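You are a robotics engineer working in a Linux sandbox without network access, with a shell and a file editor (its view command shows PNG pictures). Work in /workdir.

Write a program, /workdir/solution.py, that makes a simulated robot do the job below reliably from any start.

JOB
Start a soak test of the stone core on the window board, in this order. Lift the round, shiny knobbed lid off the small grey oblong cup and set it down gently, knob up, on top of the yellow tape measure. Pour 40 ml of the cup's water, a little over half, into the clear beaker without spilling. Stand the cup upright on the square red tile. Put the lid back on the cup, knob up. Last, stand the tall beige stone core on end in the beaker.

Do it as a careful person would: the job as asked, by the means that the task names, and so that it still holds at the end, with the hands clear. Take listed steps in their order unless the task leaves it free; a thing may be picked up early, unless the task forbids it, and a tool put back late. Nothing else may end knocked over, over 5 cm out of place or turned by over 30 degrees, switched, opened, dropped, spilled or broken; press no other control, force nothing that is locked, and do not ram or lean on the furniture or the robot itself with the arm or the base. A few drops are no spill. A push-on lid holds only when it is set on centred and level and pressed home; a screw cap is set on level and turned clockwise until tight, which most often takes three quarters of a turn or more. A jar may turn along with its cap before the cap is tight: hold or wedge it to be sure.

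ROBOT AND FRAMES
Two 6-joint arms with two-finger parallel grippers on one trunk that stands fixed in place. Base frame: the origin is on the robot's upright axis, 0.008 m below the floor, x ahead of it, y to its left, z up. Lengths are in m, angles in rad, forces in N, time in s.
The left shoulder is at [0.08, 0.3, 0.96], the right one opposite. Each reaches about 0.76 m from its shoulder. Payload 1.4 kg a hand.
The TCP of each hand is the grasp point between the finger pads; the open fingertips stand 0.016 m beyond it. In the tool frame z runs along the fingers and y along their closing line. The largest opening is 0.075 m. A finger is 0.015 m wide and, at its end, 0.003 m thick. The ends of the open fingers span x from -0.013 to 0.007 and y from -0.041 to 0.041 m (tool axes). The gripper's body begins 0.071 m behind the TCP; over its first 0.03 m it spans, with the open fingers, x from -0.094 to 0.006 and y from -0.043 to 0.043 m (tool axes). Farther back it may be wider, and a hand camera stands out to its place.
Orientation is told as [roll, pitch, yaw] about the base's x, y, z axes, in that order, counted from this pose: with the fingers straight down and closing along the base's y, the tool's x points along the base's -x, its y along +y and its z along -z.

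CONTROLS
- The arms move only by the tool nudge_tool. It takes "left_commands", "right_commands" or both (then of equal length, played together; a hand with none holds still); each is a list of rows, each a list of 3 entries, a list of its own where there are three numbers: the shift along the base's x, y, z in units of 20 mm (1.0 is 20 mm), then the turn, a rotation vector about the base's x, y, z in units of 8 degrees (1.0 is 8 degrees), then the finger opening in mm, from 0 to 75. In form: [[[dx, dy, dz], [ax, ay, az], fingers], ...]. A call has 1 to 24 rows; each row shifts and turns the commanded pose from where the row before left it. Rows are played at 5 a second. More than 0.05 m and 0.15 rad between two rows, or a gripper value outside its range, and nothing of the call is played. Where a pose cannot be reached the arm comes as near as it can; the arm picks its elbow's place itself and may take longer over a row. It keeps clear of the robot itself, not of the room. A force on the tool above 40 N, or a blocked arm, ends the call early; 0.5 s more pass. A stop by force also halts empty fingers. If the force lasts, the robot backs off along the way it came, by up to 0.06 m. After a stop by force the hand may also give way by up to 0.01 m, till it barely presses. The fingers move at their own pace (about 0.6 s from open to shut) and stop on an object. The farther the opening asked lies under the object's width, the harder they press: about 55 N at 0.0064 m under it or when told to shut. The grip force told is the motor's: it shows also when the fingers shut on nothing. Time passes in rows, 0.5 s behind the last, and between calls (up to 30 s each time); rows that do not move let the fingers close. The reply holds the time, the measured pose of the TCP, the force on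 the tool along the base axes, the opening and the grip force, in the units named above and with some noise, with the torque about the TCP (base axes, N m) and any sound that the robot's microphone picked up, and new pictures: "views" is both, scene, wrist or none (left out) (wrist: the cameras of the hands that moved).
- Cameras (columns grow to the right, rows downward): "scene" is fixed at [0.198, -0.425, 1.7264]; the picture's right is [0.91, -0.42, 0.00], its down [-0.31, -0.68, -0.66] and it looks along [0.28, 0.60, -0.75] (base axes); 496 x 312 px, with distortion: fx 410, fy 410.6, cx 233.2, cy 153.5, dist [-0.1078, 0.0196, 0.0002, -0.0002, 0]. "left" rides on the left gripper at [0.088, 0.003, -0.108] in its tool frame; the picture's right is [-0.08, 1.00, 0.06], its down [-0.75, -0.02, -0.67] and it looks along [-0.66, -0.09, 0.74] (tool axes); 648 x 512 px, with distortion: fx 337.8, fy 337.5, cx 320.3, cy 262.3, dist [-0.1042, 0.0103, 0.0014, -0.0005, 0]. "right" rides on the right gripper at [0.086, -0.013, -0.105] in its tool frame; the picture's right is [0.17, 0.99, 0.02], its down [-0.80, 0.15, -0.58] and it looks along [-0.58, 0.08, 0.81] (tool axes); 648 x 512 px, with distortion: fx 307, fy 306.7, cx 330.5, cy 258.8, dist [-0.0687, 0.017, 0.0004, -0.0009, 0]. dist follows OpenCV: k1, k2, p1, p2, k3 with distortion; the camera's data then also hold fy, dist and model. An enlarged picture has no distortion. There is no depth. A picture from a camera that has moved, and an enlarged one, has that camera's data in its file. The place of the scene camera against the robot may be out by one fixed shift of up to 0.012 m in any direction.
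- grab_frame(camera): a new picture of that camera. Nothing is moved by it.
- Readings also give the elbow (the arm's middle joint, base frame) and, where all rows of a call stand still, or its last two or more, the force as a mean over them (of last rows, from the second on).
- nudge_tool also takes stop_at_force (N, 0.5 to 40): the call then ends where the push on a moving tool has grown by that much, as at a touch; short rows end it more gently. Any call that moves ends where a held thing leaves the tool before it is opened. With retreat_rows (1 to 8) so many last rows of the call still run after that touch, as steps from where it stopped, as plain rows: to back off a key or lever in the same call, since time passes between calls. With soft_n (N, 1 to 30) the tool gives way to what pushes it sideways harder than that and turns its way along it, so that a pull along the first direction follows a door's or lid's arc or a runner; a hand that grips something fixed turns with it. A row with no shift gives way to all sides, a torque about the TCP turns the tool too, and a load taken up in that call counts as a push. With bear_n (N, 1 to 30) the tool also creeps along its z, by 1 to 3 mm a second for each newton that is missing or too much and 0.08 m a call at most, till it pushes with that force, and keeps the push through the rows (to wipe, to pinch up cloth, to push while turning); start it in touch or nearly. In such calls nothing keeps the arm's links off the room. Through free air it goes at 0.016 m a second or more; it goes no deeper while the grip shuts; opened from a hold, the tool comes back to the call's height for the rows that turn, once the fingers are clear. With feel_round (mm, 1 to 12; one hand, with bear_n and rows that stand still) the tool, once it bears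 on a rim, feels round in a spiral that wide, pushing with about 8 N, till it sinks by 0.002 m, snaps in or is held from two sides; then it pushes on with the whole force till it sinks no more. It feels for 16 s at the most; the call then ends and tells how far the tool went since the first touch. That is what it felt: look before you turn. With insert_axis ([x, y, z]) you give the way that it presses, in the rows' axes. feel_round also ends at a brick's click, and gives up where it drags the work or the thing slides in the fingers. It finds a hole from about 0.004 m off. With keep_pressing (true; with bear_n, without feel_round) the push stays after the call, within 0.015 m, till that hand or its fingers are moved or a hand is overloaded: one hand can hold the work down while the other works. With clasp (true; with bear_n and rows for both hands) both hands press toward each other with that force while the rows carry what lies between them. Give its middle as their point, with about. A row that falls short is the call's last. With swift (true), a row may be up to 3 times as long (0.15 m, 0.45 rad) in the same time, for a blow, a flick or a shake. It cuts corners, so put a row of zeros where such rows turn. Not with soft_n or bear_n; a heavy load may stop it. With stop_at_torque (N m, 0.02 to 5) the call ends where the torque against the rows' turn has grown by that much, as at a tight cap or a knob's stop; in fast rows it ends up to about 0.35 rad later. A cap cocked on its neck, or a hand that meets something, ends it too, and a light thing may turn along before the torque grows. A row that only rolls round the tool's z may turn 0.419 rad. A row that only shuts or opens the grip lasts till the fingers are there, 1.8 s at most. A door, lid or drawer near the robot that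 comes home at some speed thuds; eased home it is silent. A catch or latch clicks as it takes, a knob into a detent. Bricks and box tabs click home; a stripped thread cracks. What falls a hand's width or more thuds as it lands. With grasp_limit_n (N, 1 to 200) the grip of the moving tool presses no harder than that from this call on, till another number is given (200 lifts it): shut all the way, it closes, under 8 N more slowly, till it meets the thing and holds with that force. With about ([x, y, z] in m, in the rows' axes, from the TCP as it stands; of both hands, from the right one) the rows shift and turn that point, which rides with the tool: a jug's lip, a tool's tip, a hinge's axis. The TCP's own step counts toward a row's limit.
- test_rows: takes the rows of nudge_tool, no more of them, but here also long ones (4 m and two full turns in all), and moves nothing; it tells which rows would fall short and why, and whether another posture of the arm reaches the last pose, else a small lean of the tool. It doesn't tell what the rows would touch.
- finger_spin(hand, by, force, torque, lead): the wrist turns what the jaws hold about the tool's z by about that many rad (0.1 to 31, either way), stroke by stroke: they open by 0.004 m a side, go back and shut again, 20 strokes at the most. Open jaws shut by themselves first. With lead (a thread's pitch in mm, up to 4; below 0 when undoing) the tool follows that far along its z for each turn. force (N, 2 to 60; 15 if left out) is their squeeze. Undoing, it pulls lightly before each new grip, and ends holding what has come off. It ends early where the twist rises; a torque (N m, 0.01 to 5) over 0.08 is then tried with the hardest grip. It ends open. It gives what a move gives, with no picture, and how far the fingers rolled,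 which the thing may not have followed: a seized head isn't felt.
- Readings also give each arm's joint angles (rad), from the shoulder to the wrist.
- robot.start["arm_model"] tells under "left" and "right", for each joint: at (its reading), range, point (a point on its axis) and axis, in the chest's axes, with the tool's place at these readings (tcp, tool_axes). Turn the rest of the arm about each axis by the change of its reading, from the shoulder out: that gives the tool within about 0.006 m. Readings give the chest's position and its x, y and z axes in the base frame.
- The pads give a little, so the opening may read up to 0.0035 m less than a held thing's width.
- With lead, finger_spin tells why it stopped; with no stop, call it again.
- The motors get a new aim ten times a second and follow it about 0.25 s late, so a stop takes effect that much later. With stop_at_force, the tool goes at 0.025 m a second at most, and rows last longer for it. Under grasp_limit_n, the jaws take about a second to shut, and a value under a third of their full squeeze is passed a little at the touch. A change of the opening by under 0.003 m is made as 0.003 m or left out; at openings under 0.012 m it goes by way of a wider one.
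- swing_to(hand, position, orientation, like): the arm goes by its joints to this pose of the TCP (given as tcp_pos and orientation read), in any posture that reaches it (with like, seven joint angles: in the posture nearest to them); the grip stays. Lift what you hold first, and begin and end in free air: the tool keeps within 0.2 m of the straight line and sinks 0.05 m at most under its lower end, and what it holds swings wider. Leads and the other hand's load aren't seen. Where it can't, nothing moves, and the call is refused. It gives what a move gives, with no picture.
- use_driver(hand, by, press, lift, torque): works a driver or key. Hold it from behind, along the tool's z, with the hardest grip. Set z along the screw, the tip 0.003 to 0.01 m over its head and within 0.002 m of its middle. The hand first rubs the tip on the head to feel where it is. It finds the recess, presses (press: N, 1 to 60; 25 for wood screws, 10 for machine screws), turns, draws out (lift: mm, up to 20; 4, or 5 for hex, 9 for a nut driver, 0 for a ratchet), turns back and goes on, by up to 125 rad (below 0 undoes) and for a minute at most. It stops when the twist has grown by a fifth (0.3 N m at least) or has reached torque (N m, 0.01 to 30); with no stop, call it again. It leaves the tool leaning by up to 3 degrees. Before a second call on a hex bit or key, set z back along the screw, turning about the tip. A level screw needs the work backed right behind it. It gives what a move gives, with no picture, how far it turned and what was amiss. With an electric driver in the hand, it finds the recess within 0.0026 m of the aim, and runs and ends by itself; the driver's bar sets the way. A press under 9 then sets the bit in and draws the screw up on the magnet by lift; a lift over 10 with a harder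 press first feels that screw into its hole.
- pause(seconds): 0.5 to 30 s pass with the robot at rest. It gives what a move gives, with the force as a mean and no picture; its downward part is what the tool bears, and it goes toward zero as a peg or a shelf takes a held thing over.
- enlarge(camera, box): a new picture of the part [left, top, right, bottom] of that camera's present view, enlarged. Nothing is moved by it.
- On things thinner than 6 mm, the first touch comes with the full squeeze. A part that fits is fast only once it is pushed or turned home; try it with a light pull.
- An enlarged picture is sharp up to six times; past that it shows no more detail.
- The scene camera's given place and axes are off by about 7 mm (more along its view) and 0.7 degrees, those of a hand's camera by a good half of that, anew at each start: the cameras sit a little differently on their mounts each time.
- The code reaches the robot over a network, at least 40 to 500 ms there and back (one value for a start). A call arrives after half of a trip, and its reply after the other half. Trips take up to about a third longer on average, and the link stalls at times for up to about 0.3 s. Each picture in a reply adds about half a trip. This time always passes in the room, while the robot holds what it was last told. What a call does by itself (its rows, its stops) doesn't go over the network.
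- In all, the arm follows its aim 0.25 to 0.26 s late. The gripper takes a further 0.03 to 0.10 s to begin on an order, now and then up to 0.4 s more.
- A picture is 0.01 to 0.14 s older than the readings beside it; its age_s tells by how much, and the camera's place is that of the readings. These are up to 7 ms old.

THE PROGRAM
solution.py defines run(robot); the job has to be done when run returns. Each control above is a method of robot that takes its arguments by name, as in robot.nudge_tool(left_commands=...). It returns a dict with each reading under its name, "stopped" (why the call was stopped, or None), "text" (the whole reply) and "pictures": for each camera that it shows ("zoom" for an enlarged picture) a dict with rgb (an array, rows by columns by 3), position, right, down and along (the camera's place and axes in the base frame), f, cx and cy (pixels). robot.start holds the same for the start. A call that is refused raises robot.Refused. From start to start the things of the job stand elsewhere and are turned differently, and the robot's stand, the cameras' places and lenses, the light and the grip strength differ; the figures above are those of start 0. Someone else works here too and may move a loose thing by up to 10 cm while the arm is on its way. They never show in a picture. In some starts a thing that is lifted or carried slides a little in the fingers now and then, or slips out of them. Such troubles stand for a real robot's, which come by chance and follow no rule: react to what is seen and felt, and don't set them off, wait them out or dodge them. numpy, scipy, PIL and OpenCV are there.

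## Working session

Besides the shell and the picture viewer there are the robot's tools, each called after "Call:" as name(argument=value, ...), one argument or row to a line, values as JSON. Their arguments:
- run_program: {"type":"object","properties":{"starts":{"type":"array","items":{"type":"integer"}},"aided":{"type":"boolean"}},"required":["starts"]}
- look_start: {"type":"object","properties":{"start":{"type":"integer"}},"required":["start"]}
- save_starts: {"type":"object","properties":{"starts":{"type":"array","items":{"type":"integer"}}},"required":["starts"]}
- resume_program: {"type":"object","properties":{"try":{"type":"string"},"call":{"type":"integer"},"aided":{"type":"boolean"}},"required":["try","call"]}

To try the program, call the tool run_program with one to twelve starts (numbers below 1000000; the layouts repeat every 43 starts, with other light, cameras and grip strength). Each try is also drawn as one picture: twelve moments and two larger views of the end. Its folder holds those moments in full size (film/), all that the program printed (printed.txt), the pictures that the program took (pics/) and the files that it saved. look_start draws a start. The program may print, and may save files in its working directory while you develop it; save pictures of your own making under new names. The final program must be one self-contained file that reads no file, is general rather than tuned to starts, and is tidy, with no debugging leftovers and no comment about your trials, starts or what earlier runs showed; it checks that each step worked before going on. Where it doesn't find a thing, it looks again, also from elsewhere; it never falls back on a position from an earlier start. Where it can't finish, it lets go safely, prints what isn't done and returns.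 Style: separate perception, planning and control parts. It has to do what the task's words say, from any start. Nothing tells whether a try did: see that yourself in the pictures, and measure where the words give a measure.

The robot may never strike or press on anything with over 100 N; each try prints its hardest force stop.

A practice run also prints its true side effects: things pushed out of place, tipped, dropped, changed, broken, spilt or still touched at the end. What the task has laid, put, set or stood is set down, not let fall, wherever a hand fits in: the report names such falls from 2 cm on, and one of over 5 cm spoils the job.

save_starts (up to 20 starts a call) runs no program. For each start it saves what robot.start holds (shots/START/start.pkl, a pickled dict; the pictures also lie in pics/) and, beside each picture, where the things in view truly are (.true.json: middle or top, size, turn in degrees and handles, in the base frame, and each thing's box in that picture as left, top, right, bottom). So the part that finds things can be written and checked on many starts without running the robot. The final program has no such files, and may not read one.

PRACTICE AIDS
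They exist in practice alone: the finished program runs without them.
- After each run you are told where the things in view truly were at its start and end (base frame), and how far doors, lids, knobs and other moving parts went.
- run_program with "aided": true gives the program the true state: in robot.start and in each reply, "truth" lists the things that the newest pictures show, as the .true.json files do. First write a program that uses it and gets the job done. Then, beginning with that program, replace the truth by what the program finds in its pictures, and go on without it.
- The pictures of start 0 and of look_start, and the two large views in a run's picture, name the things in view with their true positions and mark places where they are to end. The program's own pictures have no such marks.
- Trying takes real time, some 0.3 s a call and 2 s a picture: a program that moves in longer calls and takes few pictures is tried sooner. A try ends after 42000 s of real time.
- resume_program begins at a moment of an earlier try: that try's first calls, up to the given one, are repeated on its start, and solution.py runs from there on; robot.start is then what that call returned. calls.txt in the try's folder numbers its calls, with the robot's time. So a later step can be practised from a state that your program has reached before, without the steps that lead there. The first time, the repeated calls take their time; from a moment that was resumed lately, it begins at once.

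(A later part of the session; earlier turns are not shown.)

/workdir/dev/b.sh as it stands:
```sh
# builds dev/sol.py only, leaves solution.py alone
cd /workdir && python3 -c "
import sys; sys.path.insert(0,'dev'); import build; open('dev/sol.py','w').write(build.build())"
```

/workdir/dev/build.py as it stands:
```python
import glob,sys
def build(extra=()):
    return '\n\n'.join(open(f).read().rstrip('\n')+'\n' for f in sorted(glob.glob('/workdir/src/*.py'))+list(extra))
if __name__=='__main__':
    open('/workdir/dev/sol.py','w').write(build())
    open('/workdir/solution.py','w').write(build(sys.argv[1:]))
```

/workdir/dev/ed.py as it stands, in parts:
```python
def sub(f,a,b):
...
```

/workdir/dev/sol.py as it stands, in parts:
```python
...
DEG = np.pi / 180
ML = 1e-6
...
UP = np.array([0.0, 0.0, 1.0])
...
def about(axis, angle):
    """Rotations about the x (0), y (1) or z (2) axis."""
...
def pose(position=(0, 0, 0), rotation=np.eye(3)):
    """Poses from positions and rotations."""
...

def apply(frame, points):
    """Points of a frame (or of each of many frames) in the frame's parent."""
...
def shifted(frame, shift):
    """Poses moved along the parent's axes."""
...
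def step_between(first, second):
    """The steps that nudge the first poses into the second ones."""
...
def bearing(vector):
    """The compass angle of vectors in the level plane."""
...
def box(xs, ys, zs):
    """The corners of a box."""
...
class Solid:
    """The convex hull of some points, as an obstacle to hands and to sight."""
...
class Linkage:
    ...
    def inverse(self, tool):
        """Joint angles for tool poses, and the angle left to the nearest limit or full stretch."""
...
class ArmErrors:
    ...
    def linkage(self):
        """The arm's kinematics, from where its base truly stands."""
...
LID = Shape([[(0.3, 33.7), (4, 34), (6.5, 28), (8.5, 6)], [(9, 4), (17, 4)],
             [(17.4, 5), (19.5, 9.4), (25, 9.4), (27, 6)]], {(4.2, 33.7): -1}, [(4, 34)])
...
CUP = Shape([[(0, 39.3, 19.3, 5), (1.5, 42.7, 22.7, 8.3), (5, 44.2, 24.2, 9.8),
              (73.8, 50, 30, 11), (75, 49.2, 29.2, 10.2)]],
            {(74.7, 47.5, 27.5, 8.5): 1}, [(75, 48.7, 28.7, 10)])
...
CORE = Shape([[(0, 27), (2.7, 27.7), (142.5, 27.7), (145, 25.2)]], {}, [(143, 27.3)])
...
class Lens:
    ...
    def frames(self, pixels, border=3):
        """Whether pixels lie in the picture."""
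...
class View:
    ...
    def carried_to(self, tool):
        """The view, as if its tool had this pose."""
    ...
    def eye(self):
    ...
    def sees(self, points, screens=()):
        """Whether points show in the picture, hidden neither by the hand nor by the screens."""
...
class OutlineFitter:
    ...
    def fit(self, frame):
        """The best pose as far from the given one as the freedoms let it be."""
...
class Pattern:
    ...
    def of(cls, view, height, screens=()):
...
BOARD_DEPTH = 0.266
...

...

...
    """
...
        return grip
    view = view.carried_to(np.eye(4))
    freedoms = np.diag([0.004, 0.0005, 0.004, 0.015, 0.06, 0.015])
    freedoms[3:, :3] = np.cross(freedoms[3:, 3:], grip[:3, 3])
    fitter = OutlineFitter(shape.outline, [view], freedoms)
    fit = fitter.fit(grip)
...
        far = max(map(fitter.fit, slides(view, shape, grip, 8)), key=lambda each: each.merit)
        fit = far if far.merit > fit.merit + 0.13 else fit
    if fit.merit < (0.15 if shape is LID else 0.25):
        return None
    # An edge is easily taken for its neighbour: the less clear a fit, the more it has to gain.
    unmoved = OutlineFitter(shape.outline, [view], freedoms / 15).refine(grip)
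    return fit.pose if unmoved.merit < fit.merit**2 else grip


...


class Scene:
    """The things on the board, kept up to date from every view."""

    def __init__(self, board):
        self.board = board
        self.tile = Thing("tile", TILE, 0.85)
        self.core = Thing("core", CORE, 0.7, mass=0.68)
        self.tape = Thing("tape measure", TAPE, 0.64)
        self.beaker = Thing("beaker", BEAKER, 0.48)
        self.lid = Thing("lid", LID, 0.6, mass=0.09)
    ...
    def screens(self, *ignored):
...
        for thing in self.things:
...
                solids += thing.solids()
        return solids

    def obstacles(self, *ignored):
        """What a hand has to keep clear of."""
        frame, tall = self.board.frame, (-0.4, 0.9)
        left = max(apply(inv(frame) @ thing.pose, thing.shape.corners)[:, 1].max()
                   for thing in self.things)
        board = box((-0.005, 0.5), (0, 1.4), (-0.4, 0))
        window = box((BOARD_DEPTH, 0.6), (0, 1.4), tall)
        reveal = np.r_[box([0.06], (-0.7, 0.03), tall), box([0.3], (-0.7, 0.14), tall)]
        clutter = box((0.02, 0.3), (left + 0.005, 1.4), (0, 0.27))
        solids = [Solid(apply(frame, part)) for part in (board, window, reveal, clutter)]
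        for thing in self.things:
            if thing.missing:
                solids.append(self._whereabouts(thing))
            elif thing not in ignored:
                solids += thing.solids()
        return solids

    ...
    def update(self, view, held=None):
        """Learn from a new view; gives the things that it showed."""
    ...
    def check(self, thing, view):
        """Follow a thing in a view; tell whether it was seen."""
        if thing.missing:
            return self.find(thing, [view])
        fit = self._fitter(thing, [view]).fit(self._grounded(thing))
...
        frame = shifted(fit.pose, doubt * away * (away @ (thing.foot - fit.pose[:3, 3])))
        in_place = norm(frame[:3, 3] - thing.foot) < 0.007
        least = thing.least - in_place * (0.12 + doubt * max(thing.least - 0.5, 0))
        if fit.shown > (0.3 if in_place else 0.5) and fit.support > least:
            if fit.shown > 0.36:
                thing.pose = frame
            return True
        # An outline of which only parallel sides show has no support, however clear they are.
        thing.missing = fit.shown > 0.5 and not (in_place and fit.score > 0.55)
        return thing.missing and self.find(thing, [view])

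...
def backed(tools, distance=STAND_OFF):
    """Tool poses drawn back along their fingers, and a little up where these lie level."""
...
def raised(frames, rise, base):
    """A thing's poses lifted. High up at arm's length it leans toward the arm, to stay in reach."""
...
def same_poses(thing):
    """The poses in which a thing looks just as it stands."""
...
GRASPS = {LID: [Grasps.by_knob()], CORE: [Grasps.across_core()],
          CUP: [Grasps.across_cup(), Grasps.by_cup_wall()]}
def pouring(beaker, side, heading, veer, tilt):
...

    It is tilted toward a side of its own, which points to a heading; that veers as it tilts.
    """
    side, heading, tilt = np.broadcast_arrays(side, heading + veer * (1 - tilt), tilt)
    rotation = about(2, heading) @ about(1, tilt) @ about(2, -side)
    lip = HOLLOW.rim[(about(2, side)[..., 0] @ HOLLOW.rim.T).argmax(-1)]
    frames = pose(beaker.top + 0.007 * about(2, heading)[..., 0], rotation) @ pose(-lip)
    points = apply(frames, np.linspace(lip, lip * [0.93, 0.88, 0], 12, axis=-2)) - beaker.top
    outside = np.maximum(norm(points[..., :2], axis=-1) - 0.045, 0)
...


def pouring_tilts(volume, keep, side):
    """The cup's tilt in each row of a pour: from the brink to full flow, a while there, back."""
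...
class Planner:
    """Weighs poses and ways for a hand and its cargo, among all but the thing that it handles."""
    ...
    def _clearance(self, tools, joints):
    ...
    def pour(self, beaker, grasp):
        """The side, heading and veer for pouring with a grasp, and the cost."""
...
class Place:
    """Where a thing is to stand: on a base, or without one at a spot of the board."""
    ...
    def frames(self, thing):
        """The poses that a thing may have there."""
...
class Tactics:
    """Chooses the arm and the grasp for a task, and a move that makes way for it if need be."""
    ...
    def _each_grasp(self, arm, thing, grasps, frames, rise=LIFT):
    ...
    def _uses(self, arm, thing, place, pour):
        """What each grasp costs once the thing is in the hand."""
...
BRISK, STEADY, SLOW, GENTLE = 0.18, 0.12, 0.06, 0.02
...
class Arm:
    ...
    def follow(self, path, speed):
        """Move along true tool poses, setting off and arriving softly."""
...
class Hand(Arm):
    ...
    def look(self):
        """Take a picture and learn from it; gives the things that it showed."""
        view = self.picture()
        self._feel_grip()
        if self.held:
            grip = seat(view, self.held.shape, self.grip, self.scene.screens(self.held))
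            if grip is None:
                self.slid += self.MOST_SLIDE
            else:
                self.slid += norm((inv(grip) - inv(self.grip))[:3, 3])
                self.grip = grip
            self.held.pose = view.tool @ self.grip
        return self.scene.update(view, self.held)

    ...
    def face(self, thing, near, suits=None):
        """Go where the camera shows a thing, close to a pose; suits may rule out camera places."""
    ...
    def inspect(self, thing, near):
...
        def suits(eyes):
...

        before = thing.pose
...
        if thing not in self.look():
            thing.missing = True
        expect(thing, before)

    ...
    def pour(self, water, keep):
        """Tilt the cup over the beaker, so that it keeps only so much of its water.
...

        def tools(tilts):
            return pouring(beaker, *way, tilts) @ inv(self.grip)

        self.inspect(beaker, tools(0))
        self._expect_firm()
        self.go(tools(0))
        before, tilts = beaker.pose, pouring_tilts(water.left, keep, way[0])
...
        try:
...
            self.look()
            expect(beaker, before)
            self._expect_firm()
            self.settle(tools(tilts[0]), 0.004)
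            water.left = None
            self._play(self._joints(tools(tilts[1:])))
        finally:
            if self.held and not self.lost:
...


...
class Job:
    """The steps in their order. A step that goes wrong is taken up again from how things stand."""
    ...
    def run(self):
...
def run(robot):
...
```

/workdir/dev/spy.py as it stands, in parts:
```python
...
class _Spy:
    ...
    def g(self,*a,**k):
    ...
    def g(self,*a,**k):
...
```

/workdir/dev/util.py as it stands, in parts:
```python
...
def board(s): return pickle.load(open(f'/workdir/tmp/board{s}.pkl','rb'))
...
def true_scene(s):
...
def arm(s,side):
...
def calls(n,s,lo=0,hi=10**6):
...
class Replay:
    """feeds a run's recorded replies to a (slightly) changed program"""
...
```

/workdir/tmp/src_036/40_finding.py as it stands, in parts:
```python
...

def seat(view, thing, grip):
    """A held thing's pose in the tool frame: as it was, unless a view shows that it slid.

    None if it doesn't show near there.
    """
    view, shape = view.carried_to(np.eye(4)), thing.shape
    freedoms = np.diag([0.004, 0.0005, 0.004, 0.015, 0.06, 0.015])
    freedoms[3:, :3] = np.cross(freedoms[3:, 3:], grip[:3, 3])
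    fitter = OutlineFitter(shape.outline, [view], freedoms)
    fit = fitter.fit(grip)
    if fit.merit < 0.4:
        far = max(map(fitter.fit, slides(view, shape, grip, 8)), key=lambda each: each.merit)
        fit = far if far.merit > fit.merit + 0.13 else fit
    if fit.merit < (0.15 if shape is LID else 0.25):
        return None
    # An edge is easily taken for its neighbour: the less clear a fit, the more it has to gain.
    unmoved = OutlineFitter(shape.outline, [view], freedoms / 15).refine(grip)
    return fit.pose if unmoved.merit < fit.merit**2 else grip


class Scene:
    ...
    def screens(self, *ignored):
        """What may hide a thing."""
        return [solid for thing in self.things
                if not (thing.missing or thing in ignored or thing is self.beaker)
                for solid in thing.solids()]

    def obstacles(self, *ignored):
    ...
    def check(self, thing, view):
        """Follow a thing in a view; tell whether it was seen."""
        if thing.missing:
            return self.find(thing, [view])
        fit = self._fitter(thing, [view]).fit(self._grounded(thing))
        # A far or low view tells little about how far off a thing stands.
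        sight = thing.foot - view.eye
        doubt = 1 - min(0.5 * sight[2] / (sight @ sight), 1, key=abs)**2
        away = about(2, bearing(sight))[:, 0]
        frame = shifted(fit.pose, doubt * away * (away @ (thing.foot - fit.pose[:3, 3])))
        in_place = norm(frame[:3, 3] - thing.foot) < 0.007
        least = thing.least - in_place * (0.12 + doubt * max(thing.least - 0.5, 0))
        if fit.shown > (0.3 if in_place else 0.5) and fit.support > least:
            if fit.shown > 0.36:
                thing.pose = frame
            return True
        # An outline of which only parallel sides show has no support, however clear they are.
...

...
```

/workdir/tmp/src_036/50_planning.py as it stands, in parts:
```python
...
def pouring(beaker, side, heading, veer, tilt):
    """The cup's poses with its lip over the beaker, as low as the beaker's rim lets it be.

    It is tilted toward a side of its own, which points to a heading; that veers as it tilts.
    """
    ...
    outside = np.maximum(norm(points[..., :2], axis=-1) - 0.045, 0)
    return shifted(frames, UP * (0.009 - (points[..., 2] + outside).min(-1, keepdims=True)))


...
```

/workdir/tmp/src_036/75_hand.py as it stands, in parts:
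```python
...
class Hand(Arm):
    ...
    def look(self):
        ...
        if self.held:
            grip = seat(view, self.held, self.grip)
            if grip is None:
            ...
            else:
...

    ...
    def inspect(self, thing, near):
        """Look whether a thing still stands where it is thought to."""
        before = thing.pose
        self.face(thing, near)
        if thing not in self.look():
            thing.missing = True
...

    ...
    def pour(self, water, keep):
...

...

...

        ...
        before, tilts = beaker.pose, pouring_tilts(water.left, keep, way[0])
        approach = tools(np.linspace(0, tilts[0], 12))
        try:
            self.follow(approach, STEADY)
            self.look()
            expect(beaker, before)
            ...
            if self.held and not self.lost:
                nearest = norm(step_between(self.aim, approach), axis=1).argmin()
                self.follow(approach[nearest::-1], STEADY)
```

```bash
cd /workdir && cat tmp/h2.py tmp/kin.py tmp/kk.sh; cat > tmp/s3.py <<'E'
import sys; sys.path.insert(0,'/workdir/dev')
from util import *
from sol import *
for side in (32,45,58,70):
    print(side,[np.round(pouring_tilts(v*ML,k*ML,side*DEG)[[0,12,24]]/DEG) for v,k in ((71,31),(80,40),(35,31))])
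E
python3 tmp/s3.py
```

```text
import sys; sys.path.insert(0,'/workdir/dev')
from util import *; import sol; from sol import *
np.set_printoptions(precision=1,suppress=True,linewidth=200)
s=int(sys.argv[1]); S=mixed(s); arms=[arm(s%100,k) for k in ('left','right')]; T=Tactics(S,arms)
def c(h): return np.array([x.cost for x in h])
lid0=S.lid.pose
for a in arms:
    print(a.side); g=GRASPS[LID][0]; S.lid.pose=lid0
    print(' lid take',c(T._each_grasp(a,S.lid,g,same_poses(S.lid))))
    print(' lid tape',c(T._each_grasp(a,S.lid,g,Place(S.tape).frames(S.lid))))
    S.lid.pose=pose(S.tape.top); g=GRASPS[CUP][0]
    f=lambda x:x.reshape(-1,6 if len(x)>20 else 2).min(1)
    print(' cup take',f(c(T._each_grasp(a,S.cup,g,same_poses(S.cup)))))
    print(' cup tile',f(c(T._each_grasp(a,S.cup,g,Place(S.tile).frames(S.cup)))))
    P=[T._planner(a,S.cup,g,apply(inv(t),CUP.skin)).pour(S.beaker,t) for t in g.tools]
    print(' cup pour',f(np.array([p[1] for p in P])),min(P,key=lambda p:p[1])[0]/DEG)
    with S.cup.supposed(pose(S.tile.top)):
        print(' lid back',c(T._each_grasp(a,S.lid,GRASPS[LID][0],Place(S.cup).frames(S.lid))))
        S.lid.pose=pose(S.cup.top); g=GRASPS[CORE][0]
        print(' core take',f(c(T._each_grasp(a,S.core,g,same_poses(S.core)))))
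        print(' core in  ',f(c(T._each_grasp(a,S.core,g,Place(S.beaker,inside=True).frames(S.core),.11))))
L=arms[0].errors.linkage; print(np.array([L.offset,L.upper,L.fore,L.neck])*1000,L.swivel*1000,L.base*1000,L.limits/DEG,L.straight/DEG)
"""kinematic simulation of the whole job with true poses"""
import sys,time,types; sys.path.insert(0,'/workdir/dev')
from util import *; import sol; from sol import *
ROWS=[0]; OUT=[]
def _send(self,c,**k):
    j,sp=self.errors.nominal.inverse(c); ROWS[0]+=len(c)+4
    if sp.min()<-.03: OUT.append('!limit %.2f %s %s'%(sp.min(),'/'.join(f.name for f in __import__('traceback').extract_stack()[-6:-2]),j[sp.argmin()].round(2)))
    self._note(self.aim,self.opening or W[0]); self.command=c[-1]
W=[0]; Arm._send=_send; ArmErrors.true_tool=lambda s,p:p.tool
def pic(self):
    v=copy(self.view); v.posture=self.posture; v.given=self.aim@self.mount; v.place(); self.view=v; ROWS[0]+=4; return v
Arm.picture=pic; Arm.close_up=lambda s,p:None; sol.seat=lambda v,t,g:g; sol.calibrate_mount=lambda v:None; Board.align=lambda *a:True
def mw(v,c): return (74*ML if J.water.full is None else 34*ML),.8
sol.gauge=mw
def chk(self,t,v):
    s=max([x[2] for x in self._fitter(t,[v])._sightings(t.pose)] or [0]); SH[t.name]=s
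    if s>.5: t.missing=False
    return s>.3
SH={}; Scene.check=chk
tk=Hand.take
def take(self,m): W[0]=m.grasps.width; OUT.append(self.side[0].upper()+':'+m.thing.name+'*'*(W[0]<.01)+('%.0f/%.1f'%(180-lean(m.hold.grasp)/DEG,m.cost) if len(sys.argv)>2 else '')); tk(self,m)
Arm.weigh=lambda s:None
Hand.take=take
rk=Planner.route
def route(self,a,b):
    try: p=rk(self,a,b)
    except Trouble:
        pickle.dump((self,a,b),open('/workdir/tmp/route.pkl','wb')); raise
    run=np.r_[0,norm(np.diff(p[:,:3,3],axis=0),axis=1).cumsum()]; c=self._clearance(p,self.linkage.inverse(p)[0]); r=self._risk(c,run[:,None])
    if r>.4: k=(np.minimum(c[0],c[-1])-c.min(0)).argmax(); OUT.append('risk%.1f(o%d %dmm)'%(r,k,1000*c.min(0)[k]))
    return p
Planner.route=route
ok_=Planner.outlook
def outlook(self,t,sh,near):
    r=ok_(self,t,sh,near)
    if len(sys.argv)>2 and abs(r[2,1])>.15 and not self.laden: OUT.append('roll:'+sys._getframe(2).f_code.co_name[:4])
    return r
Planner.outlook=outlook
sol.print=lambda *a: OUT.append(' '.join(map(str,a))) if not str(a[0]).startswith(('Done','Poured')) else None
def jiggle(S,rng):
    t=S.things[rng.integers(1,6)]
    for _ in range(100):
        d=about(2,rng.uniform(0,7))[:,0]*rng.uniform(.04,.1); P=shifted(t.pose,d)@pose(rotation=about(2,rng.uniform(-.5,.5))); X=apply(P,skin(t.shape.corners,.01)); B=apply(inv(S.board.frame),X)
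        if B[:,0].min()>.01 and B[:,0].max()<.255 and B[:,1].min()>.14 and B[:,1].max()<.81 and min(x.distance(X).min() for o in S.things[1:] if o is not t for x in o.solids())>.012:
            t.pose=P
            if t is S.cup: S.lid.pose=shifted(S.lid.pose,d)
            return t.name
Job.TRIES=3
for s in eval(sys.argv[1]):
    S=true_scene(s%100); OUT.clear(); ROWS[0]=0; t=time.process_time()
    if s>=10000:
        O=true_scene(s//100%100)
        for a,b in zip(S.things,O.things): a.pose=S.board.frame@inv(O.board.frame)@b.pose
        far=lambda t:[norm((t.foot-[.08,y,0])[:2]) for y in (.3,-.3)]
        if max(min(far(t)) for t in S.things)>.74: continue
        OUT.append('(b %.2f %.2f t %.2f)'%(*far(S.beaker),far(S.tile)[0]))
    elif s>=100: OUT.append('(%s moved)'%jiggle(S,np.random.default_rng(s)))
    J=Job(types.SimpleNamespace(start=start(s%100),pause=lambda seconds:0,Refused=KeyError))
    def survey_():
        J.scene=J.left.scene=S
        for h,p in ((J.left,TOURS['left'][-1]),(J.right,RESTS['right'])): h.aim=p; h._note(p,.075)
        if hasattr(J,'stow_right'): J.stow_right()
    J.survey=survey_; J.run(); print(s,'sim %.0fs cpu %.0fs'%(ROWS[0]*.2,time.process_time()-t),*OUT[:14],flush=True)
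export OMP_NUM_THREADS=1; cd /workdir
python3 tmp/kin.py "list($1)[::2]" > tmp/k0.txt 2>&1 & python3 tmp/kin.py "list($1)[1::2]" > tmp/k1.txt 2>&1; wait
cat tmp/k0.txt tmp/k1.txt | sort -n | grep -v "^[0-9]* sim [0-9]*s cpu [0-9]*s \(([a-z ]*) \)\?L:lid L:cup L:lid L:core$" | cut -c1-${2:-170}
32 [array([45., 66., 56.]), array([42., 63., 53.]), array([55., 65., 56.])]
45 [array([45., 65., 56.]), array([43., 62., 53.]), array([54., 64., 56.])]
58 [array([47., 66., 57.]), array([45., 64., 54.]), array([56., 65., 57.])]
70 [array([51., 70., 60.]), array([49., 67., 57.]), array([59., 68., 60.])]
```

```bash
cd /workdir && cat dev/ed.py && cat > tmp/e1.py <<'E'
import sys; sys.path.insert(0,'/workdir/dev')
from ed import sub
sub('40','''def seat(view, thing, grip):
    """A held thing's pose in the tool frame: as it was, unless a view shows that it slid.

    None if it doesn't show near there.
    """
    view, shape = view.carried_to(np.eye(4)), thing.shape
''','''def seat(view, shape, grip, screens):
    """A held shape's pose in the tool frame: as it was, unless an open view shows that it slid.

    None if it doesn't show near there. The lid can't slide far, as its knob would come free.
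    """
    corners = apply(view.tool @ grip, shape.corners)
    if view.sees(corners, screens).sum() < view.sees(corners).sum():
        return grip
    view = view.carried_to(np.eye(4))
''')
sub('40','''    if fit.merit < 0.4:
''','''    if fit.merit < 0.4 and shape is not LID:
''')
sub('40','''class Scene:
''','''def depth_doubt(eyes, point):
    """How little camera places tell about how far off a point is, being low or far; 0 to 1."""
    sights = point - eyes
    return 1 - np.minimum(0.5 * abs(sights[..., 2]) / (sights**2).sum(-1), 1)**2


class Scene:
''')
sub('40','''        """What may hide a thing."""
        return [solid for thing in self.things
                if not (thing.missing or thing in ignored or thing is self.beaker)
                for solid in thing.solids()]
''','''        """What may hide a thing: the board from below, and all else that isn't clear."""
        solids = [Solid(apply(self.board.frame, box((0, 0.5), (0, 1.4), (-0.1, -0.002))))]
        for thing in self.things:
            if not (thing.missing or thing in ignored or thing is self.beaker):
                solids += thing.solids()
        return solids
''')
sub('40','''        # A far or low view tells little about how far off a thing stands.
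        sight = thing.foot - view.eye
        doubt = 1 - min(0.5 * sight[2] / (sight @ sight), 1, key=abs)**2
        away = about(2, bearing(sight))[:, 0]
''','''        doubt = depth_doubt(view.eye, thing.foot)
        away = about(2, bearing(thing.foot - view.eye))[:, 0]
''')
sub('75','''seat(view, self.held, self.grip)''','''seat(view, self.held.shape, self.grip, self.scene.screens(self.held))''')
sub('75','''        """Look whether a thing still stands where it is thought to."""
        before = thing.pose
        self.face(thing, near)
''','''        """Look whether a thing still stands where it is thought to; from above, if unladen."""
        def suits(eyes):
            return 1 - 0.55 * depth_doubt(eyes, thing.foot)

        before = thing.pose
        self.face(thing, near, None if self.held else suits)
''')
sub('50','''    """The cup's poses with its lip over the beaker, as low as the beaker's rim lets it be.
''','''    """The cup's poses with its lip over the beaker: well clear of the rim, and close to pour.
''')
sub('50','''    return shifted(frames, UP * (0.009 - (points[..., 2] + outside).min(-1, keepdims=True)))
''','''    gap = np.interp(tilt / DEG, (20, 35, 43), (0.024, 0.018, 0.009))
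    return shifted(frames, UP * (gap - (points[..., 2] + outside).min(-1))[..., None])
''')
sub('75','''        approach = tools(np.linspace(0, tilts[0], 12))
        try:
            self.follow(approach, STEADY)
''','''        approach = np.linspace(0, tilts[0], 12)
        try:
            self.follow(tools(approach), STEADY)
''')
sub('75','''                nearest = norm(step_between(self.aim, approach), axis=1).argmin()
                self.follow(approach[nearest::-1], STEADY)
''','''                nearest = norm(step_between(self.aim, tools(approach)), axis=1).argmin()
                self.follow(tools(approach[nearest::-1]), STEADY)
''')
E
python3 tmp/e1.py && bash dev/b.sh && sed -i 's/sol.seat=lambda v,t,g:g/sol.seat=lambda v,t,g,s:g/' tmp/kin.py && export OMP_NUM_THREADS=1 && python3 tmp/kin.py "[39,0,3]" v
```

```text
def sub(f,a,b):
    import glob
    f=glob.glob('/workdir/src/'+f+'*')[0] if '/' not in f else f
    s=open(f).read(); assert s.count(a)==1,(f,s.count(a),a); open(f,'w').write(s.replace(a,b))
39 sim 233s cpu 16s R:lid60/5.9 R:cup50/16.8 L:cup80/13.2 roll:meas L:lid70/6.8 roll:insp R:core80/3.8 roll:insp
0 sim 222s cpu 18s L:lid35/3.2 R:cup30/7.0 L:cup50/2.7 L:lid30/4.3 L:core70/0.7
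3 sim 199s cpu 17s L:lid40/3.4 L:cup*50/18.8 roll:meas L:cup40/13.3 L:lid30/4.4 L:core70/1.5
```

```bash
cd /workdir && cat > tmp/s4.py <<'E'
import sys; sys.path.insert(0,'/workdir/dev')
from util import *; import sol; from sol import *
np.set_printoptions(precision=1,suppress=True,linewidth=200)
S=true_scene(39); arms=[arm(39,k) for k in ('left','right')]; T=Tactics(S,arms)
S.cup.pose=pose(S.tile.top); S.lid.pose=pose(S.cup.top); g=GRASPS[CORE][0]; b=S.beaker.pose
print(b[:3,3]*1000, apply(inv(S.board.frame),b[:3,3])*1000)
for d in ([0,0,0],[-.005,-.037,0],[-.01,-.045,0]):
    S.beaker.pose=shifted(b,d); print(apply(inv(S.board.frame),S.beaker.foot)*1000)
    for a in arms: print(a.side,np.array([h.cost for h in T._each_grasp(a,S.core,g,Place(S.beaker,inside=True).frames(S.core),.11)]))
for a in arms: print('take',a.side,np.array([h.cost for h in T._each_grasp(a,S.core,g,same_poses(S.core))]))
print(sorted(int(1000*apply(inv((x:=true_scene(s)).board.frame),x.beaker.foot)[0]) for s in range(43)))
E
export OMP_NUM_THREADS=1; python3 tmp/s4.py
```

```text
[742. -20. 857.] [206.2 475.5   0. ]
[206.2 475.5   0. ]
left [ inf  inf  inf  inf  inf  inf  inf  inf  inf  inf  inf  inf  inf 19.5]
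right [inf inf inf inf inf inf inf inf inf inf 2.3 2.2 inf 2.8]
[224.9 443.2   0. ]
left [inf inf inf inf inf inf inf inf inf inf inf inf inf inf]
right [ inf  inf  inf  inf  inf  inf  inf  inf  inf  inf 10.5  inf  inf  5.6]
[225.9 433.8   0. ]
left [inf inf inf inf inf inf inf inf inf inf inf inf inf inf]
right [ inf  inf  inf  inf  inf  inf  inf  inf  inf  inf  8.2 14.6  inf  6.4]
take left [inf inf inf inf inf inf inf inf inf inf inf inf inf 7.4]
take right [inf inf 4.5 inf 1.5 1.8 0.5 0.8 0.6 0.9 1.2 1.2 inf 3.3]
[-6, 54, 69, 76, 94, 94, 115, 116, 125, 129, 130, 133, 155, 158, 160, 163, 164, 168, 168, 171, 176, 178, 178, 178, 179, 182, 185, 187, 190, 191, 193, 204, 204, 205, 206, 207, 207, 210, 210, 211, 213, 224, 225]
```

```bash
cd /workdir && mkdir -p tmp/old && for f in tmp/src_036/*.py; do cat $f; echo; echo; done > tmp/old/sol.py; grep -n "BOARD_DEPTH" src/*.py | head -3; cat > tmp/s5.py <<'E'
import sys; sys.path.insert(0,'/workdir/dev'); sys.path.insert(0,'/workdir/tmp/old')
from util import *
import sol,io,contextlib
from sol import *
np.set_printoptions(precision=1,suppress=True,linewidth=200)
R=Replay(36,297,205); job=Job(R)
try:
    with contextlib.redirect_stdout(io.StringIO()): job.run()
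except (StopIteration,RuntimeError): pass
S=job.scene; g=GRASPS[CORE][0]
print(bearing(S.board.frame[:3,0])/DEG,[ (t.name,apply(inv(S.board.frame),t.foot)*1000) for t in S.things])
for h in job.hands: h.robot=None
pickle.dump((S,job.hands),open('tmp/st297.pkl','wb'))
a=job.right; P=Planner(a,S,S.core,g.opening); fr=Place(S.beaker,inside=True).frames(S.core)
for k in range(8,14):
    tools=fr@g.tools[k]; above=raised(fr,.11,P.linkage.base)@g.tools[k]
    paths=np.stack([backed(tools),backed(tools,.035),tools,above],1); j,sp=P.linkage.inverse(paths)
    for i in np.nonzero(sp.min(1)>0)[0]:
        c=P._clearance(paths[i],j[i]); print(k,i,sp[i].round(2).tolist(),'room',c.min(0)*1000,c.min(1).argmin())
E
export OMP_NUM_THREADS=1; python3 tmp/s5.py | cut -c1-220 | head -50
```

```text
src/35_board.py:134:BOARD_DEPTH = 0.266
src/35_board.py:201:        return (x > border) & (x < BOARD_DEPTH - border) & (y > 0.4 * x + border)
src/40_finding.py:138:        window = box((BOARD_DEPTH, 0.6), (0, 1.4), tall)
-38.40000000000009 [('lid', array([ 68.6, 705.1,  94.5])), ('cup', array([ 62.4, 700.5,  20.5])), ('tape measure', array([ 69.4, 475.7,  -1.3])), ('core', array([229.9, 177.2,   0.2])), ('beaker', array([234.7, 437.4,   
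8 2 [0.34, 0.21, 0.01, 0.02] room [ 40.  -11.2  37.4  40.   40.   40.   40.   40.   40.   17.4  40.   40.   40.   40. ] 2
10 0 [0.4, 0.29, 0.15, 0.16] room [31.9 -6.3 40.  40.  40.  40.  40.  40.  40.  19.8 40.  40.  40.  40. ] 2
10 1 [0.45, 0.34, 0.2, 0.21] room [31.9 -9.2 40.  40.  40.  40.  40.  40.  40.  19.8 40.  40.  40.  40. ] 2
10 2 [0.46, 0.35, 0.21, 0.22] room [ 31.9 -10.9  28.5  40.   40.   40.   40.   40.   40.   19.8  40.   40.   40.   40. ] 2
10 3 [0.44, 0.34, 0.19, 0.21] room [ 31.9 -11.2  10.5  40.   40.   40.   40.   40.   40.   19.8  40.   40.   40.   40. ] 2
10 4 [0.39, 0.28, 0.14, 0.15] room [ 31.9 -16.7  -3.7  40.   40.   40.   40.   40.   40.   19.8  40.   40.   40.   40. ] 2
10 5 [0.29, 0.18, 0.0, 0.03] room [ 31.9 -27.2 -13.9  40.   40.   40.   40.   40.   40.   19.8  40.   40.   40.   40. ] 2
10 35 [0.3, 0.2, 0.03, 0.05] room [31.9 -2.3 40.  40.  40.  40.  40.  40.  40.  19.8 40.  40.  40.  40. ] 2
11 0 [0.38, 0.28, 0.13, 0.14] room [40.  -6.3 40.  40.  40.  40.  40.  40.  40.  31.8 40.  40.  40.  40. ] 2
11 1 [0.43, 0.33, 0.18, 0.19] room [40.  -9.2 40.  40.  40.  40.  40.  40.  40.  31.8 40.  40.  40.  40. ] 2
11 2 [0.45, 0.34, 0.2, 0.21] room [ 40.  -10.9  27.7  40.   40.   40.   40.   40.   40.   31.8  40.   40.   40.   40. ] 2
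11 3 [0.43, 0.32, 0.18, 0.19] room [ 40.  -11.2   9.8  40.   40.   40.   40.   40.   40.   31.8  40.   40.   40.   40. ] 2
11 4 [0.37, 0.27, 0.12, 0.13] room [ 40.  -16.7  -4.2  40.   40.   40.   40.   40.   40.   31.8  40.   40.   40.   40. ] 2
12 0 [0.47, 0.37, 0.25, 0.26] room [ 9.2 -5.4 40.  40.  40.  40.  40.  40.  40.  22.5 40.  40.  40.  40. ] 2
12 1 [0.52, 0.42, 0.29, 0.3] room [ 9.2 -8.5 40.  40.  40.  40.  40.  40.  40.  22.5 40.  40.  40.  40. ] 2
12 2 [0.53, 0.43, 0.3, 0.32] room [  9.2 -10.3  26.   40.   40.   40.   40.   40.   40.   22.5  40.   40.   40.   40. ] 2
12 3 [0.52, 0.41, 0.29, 0.3] room [  9.2 -10.8   6.8  40.   40.   40.   40.   40.   40.   22.5  40.   40.   40.   40. ] 2
12 4 [0.46, 0.37, 0.24, 0.25] room [  9.2 -16.8  -8.6  40.   40.   40.   40.   40.   40.   22.5  40.   40.   40.   40. ] 2
12 5 [0.38, 0.28, 0.15, 0.17] room [  9.2 -27.2 -20.1  40.   40.   40.   40.   40.   40.   22.5  40.   40.   40.   40. ] 2
12 35 [0.39, 0.29, 0.16, 0.18] room [ 9.2 -1.3 40.  40.  40.  40.  40.  40.  40.  22.5 40.  40.  40.  40. ] 2
13 0 [0.46, 0.36, 0.24, 0.25] room [21.2 -5.4 40.  40.  40.  40.  40.  40.  40.  34.5 40.  40.  40.  40. ] 2
13 1 [0.51, 0.41, 0.28, 0.29] room [21.2 -8.5 40.  40.  40.  40.  40.  40.  40.  34.5 40.  40.  40.  40. ] 2
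13 2 [0.52, 0.42, 0.29, 0.31] room [ 21.2 -10.3  24.8  40.   40.   40.   40.   40.   40.   34.5  40.   40.   40.   40. ] 2
13 3 [0.51, 0.41, 0.28, 0.29] room [ 21.2 -10.8   5.8  40.   40.   40.   40.   40.   40.   34.5  40.   40.   40.   40. ] 2
13 4 [0.46, 0.36, 0.23, 0.24] room [ 21.2 -16.8  -9.3  40.   40.   40.   40.   40.   40.   34.5  40.   40.   40.   40. ] 2
13 5 [0.37, 0.27, 0.14, 0.16] room [ 21.2 -27.2 -20.6  40.   40.   40.   40.   40.   40.   34.5  40.   40.   40.   40. ] 2
13 35 [0.38, 0.28, 0.15, 0.17] room [21.2 -1.3 40.  40.  40.  40.  40.  40.  40.  34.5 40.  40.  40.  40. ] 2
```

```bash
cd /workdir && cat > tmp/e2.py <<'E'
import sys; sys.path.insert(0,'/workdir/dev')
from ed import sub
sub('40','''        """What a hand has to keep clear of."""
        frame, tall = self.board.frame, (-0.4, 0.9)
        left = max(apply(inv(frame) @ thing.pose, thing.shape.corners)[:, 1].max()
                   for thing in self.things)
''','''        """What a hand has to keep clear of; the window and the clutter begin beyond the things."""
        frame, tall = self.board.frame, (-0.4, 0.9)
        back, left, _ = np.vstack([apply(inv(frame) @ thing.pose, thing.shape.corners)
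                                   for thing in self.things]).max(0)
''')
sub('40','''box((BOARD_DEPTH, 0.6), (0, 1.4), tall)''','''box((max(back, BOARD_DEPTH), 0.6), (0, 1.4), tall)''')
E
python3 tmp/e2.py && bash dev/b.sh && time bash tmp/kk.sh "range(43)"
```

```text
0 sim 222s cpu 19s L:lid R:cup L:cup L:lid L:core
1 sim 216s cpu 19s L:lid R:cup L:cup L:lid L:core
3 sim 199s cpu 18s L:lid L:cup* L:cup L:lid L:core
5 sim 220s cpu 16s L:lid R:cup L:cup L:lid L:core
6 sim 233s cpu 17s L:lid R:cup L:cup L:lid R:core
8 sim 213s cpu 19s L:lid R:cup L:cup L:lid L:core
11 sim 260s cpu 17s L:lid R:cup L:cup L:lid R:core L:core
13 sim 193s cpu 17s L:lid L:core risk0.7(o6 29mm) L:cup L:lid L:core
17 sim 215s cpu 17s L:lid R:cup L:cup L:lid L:core
23 sim 221s cpu 17s L:lid R:cup* L:cup L:lid L:core
26 sim 190s cpu 18s L:lid L:cup* L:cup L:lid L:core
28 sim 226s cpu 19s L:lid R:cup L:cup L:lid L:core
29 sim 214s cpu 14s R:lid L:cup L:lid R:core
32 sim 216s cpu 18s L:lid R:cup L:cup L:lid L:core
34 sim 197s cpu 17s L:lid L:core L:cup L:lid L:core
35 sim 212s cpu 19s L:lid R:cup L:cup L:lid L:core
36 sim 245s cpu 22s L:lid L:core R:cup* L:cup L:lid L:core
38 sim 183s cpu 16s L:lid L:cup L:cup L:lid L:core
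39 sim 233s cpu 16s R:lid R:cup L:cup L:lid R:core
40 sim 217s cpu 17s L:lid R:cup L:cup L:lid L:core
41 sim 216s cpu 20s L:lid R:cup* L:cup L:lid L:core
42 sim 228s cpu 21s L:lid L:core L:cup* L:cup L:lid L:core
real	6m16.378s
user	9m20.609s
sys	2m2.726s
```

```bash
cd /workdir && cat tmp/lv.py; cat > tmp/s6.py <<'E'
import sys; sys.path.insert(0,'/workdir/dev')
if sys.argv[1]=='old': sys.path.insert(0,'/workdir/tmp/old')
from util import *; import sol; from sol import *
o=[]
for s in range(43):
    S=true_scene(s); a=arm(s,'left'); T=Tactics(S,[a]); g=GRASPS[CUP][0]; S.lid.pose=pose(S.tape.top)
    u=T._uses(a,S.cup,Place(S.tile),True); o.append('%d:%.1f'%(s,u.min()))
print(*o)
E
export OMP_NUM_THREADS=1; python3 tmp/s6.py old > tmp/o1.txt & python3 tmp/s6.py new; wait; cat tmp/o1.txt
cat > tmp/s7.py <<'E'
import sys; sys.path.insert(0,'/workdir/dev')
from util import *
D={}
for s in eval(sys.argv[2]):
    T={}
    for i,n,k,r in calls(int(sys.argv[1]),s): T.update({t['name']:t['centre'] for t in r.get('truth') or []})
    D[s]=(*T['test beaker'],*T['stone core'][:2])
print(D)
E
python3 tmp/s7.py 36 "[211,254,340,307,324,329]"
```

```text
"""beaker level in plain runs: lv.py n '{start:(beaker xyz, core xy)}' -> tmp/a.png"""
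import sys,glob,json,types; sys.path.insert(0,'/workdir/dev')
from util import *; from sol import *
n=int(sys.argv[1]); T=eval(sys.argv[2]); ims=[]
def level(V): return brentq(lambda h:np.pi*h*((.0351+.0135*h)**2-.0277**2)-V,0,.08)+.0026
class E:
    def correct(s,cam,post): return cam,pose([9,9,9])
for s,(bx,by,bz,cx,cy) in T.items():
    foot=np.array([bx,by,bz-.0447]); off=np.array([cx-bx,cy-by,.003]); best=None
    def outline(eye):
        a,b=BEAKER.outline(eye),CORE.outline(eye-off)
        return np.r_[a[0],b[0]+off],np.r_[a[1],b[1]],np.r_[a[2],b[2]]
    for f in sorted(glob.glob(f'runs/{n:03d}_start{s}/pics/*t.json'))[-2:]:
        p=json.load(open(f)); p['rgb']=cv2.imread(f[:-4]+'png')[...,::-1].copy()
        v=View(p,E(),types.SimpleNamespace(opening=.07))
        fr=np.diag([.004,.004,.004,.01,.01,.01]); fr[3:,:3]=np.cross(fr[3:,3:],foot-v.eye)
        F=OutlineFitter(outline,[v],fr,None); rng=np.random.default_rng(1)
        fit=max((F.fit(nudged(pose(foot),np.r_[0,0,0,3.5*rng.standard_normal(3)]@fr)) for _ in range(40)),key=lambda x:x.score)
        q=fit.score*fit.shown/norm(v.eye-foot)
        if best is None or q>best[0]: best=q,v,fit,f
    _,v,fit,f=best; e=apply(inv(fit.pose),v.eye); print(s,f[-14:],'score %.2f shown %.2f'%(fit.score,fit.shown))
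    a=bearing(e)+np.r_[np.linspace(-.15,.15,8),np.linspace(1,1.2,5),np.linspace(-1,-1.2,5)]
    P=apply(fit.pose,np.vstack([np.c_[.036*np.cos(a),.036*np.sin(a),0*a+level(V*ML)] for V in(0,30,40,50)]+[ring(.03,.04,count=4)]))
    im=crop(v,P,520,14); cv2.putText(im,str(s),(3,20),0,.7,(255,255,0),2); ims.append(im)
sheet(ims,3,'tmp/a.png')
0:2.6 1:2.6 2:2.6 3:2.6 4:3.9 5:2.8 6:3.0 7:2.8 8:2.7 9:3.0 10:2.7 11:4.3 12:4.4 13:2.8 14:2.5 15:2.6 16:4.0 17:2.6 18:2.5 19:2.5 20:2.6 21:2.6 22:2.4 23:2.7 24:2.5 25:3.2 26:2.5 27:2.7 28:2.4 29:2.6 30:2.7 31:2.9 32:2.5 33:2.5 34:2.8 35:2.4 36:2.5 37:3.0 38:2.9 39:13.1 40:2.7 41:2.5 42:2.6
0:3.4 1:3.3 2:3.3 3:3.2 4:5.0 5:3.7 6:3.9 7:3.7 8:3.4 9:4.0 10:3.6 11:5.1 12:5.3 13:3.7 14:3.2 15:3.5 16:5.2 17:3.5 18:3.2 19:3.2 20:3.3 21:3.2 22:3.2 23:3.4 24:3.2 25:4.1 26:3.2 27:3.6 28:3.2 29:3.5 30:3.6 31:3.6 32:3.2 33:3.4 34:3.8 35:3.1 36:3.2 37:3.9 38:3.7 39:14.3 40:3.6 41:3.2 42:3.3
{211: (0.742, -0.02, 0.902, 0.744, -0.018), 254: (0.742, -0.02, 0.902, 0.745, -0.018), 340: (0.742, -0.02, 0.902, 0.741, -0.018), 307: (0.622, 0.164, 0.905, 0.625, 0.168), 324: (0.539, 0.23, 0.907, 0.54, 0.23), 329: (0.518, 0.243, 0.91, 0.522, 0.241)}
```

```bash
cd /workdir && export OMP_NUM_THREADS=1; python3 tmp/lv.py 36 "$(python3 tmp/s7.py 36 '[211,254,340,307,324,329]')"; grep -h "== water" runs/036_start{211,254,340,307,324,329}/trace.txt | paste - -
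```

```text
211 199_right.json score 0.44 shown 1.00
254 /259_left.json score 0.13 shown 0.04
340 198_right.json score 0.43 shown 1.00
307 188_right.json score 0.49 shown 1.00
324 /203_left.json score 0.46 shown 0.98
329 /209_left.json score 0.52 shown 1.00
[73 136s] == water 70.6	[110 208s] == water 29.5
[77 133s] == water 71.3	[165 293s] == water 33.2
[78 124s] == water 72.9	[121 192s] == water 31.0
[72 119s] == water 71.3	[107 179s] == water 27.3
[78 140s] == water 71.3	[114 207s] == water 29.5
[73 126s] == water 71.3	[108 188s] == water 28.0
```

View /workdir/tmp/a.png

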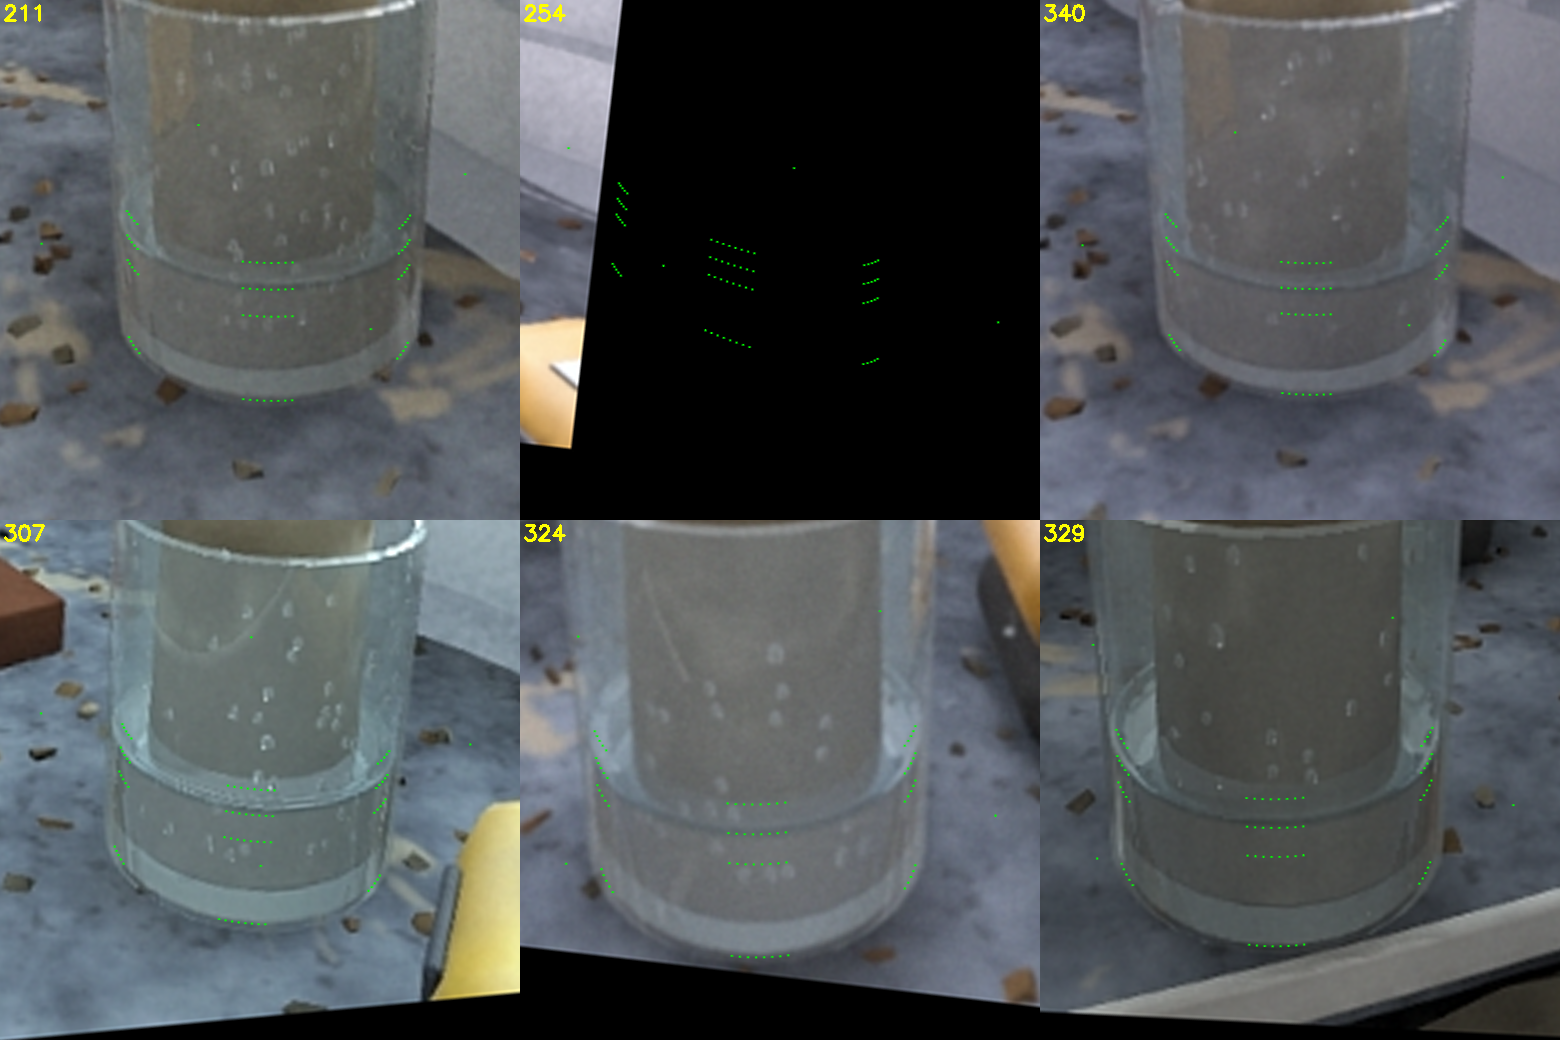

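```bash
cd /workdir && cp -r src tmp/src_037 && python3 dev/build.py dev/spy.py; tail -5 solution.py
```

```text
def run(robot):
    try:
        _ST['job']=j=Job(_Spy(robot)); j.run()
    except Exception: _say(_tb.format_exc()); print(_tb.format_exc()[-500:])
    _say('end cpu %.0f'%_tm.process_time())
```

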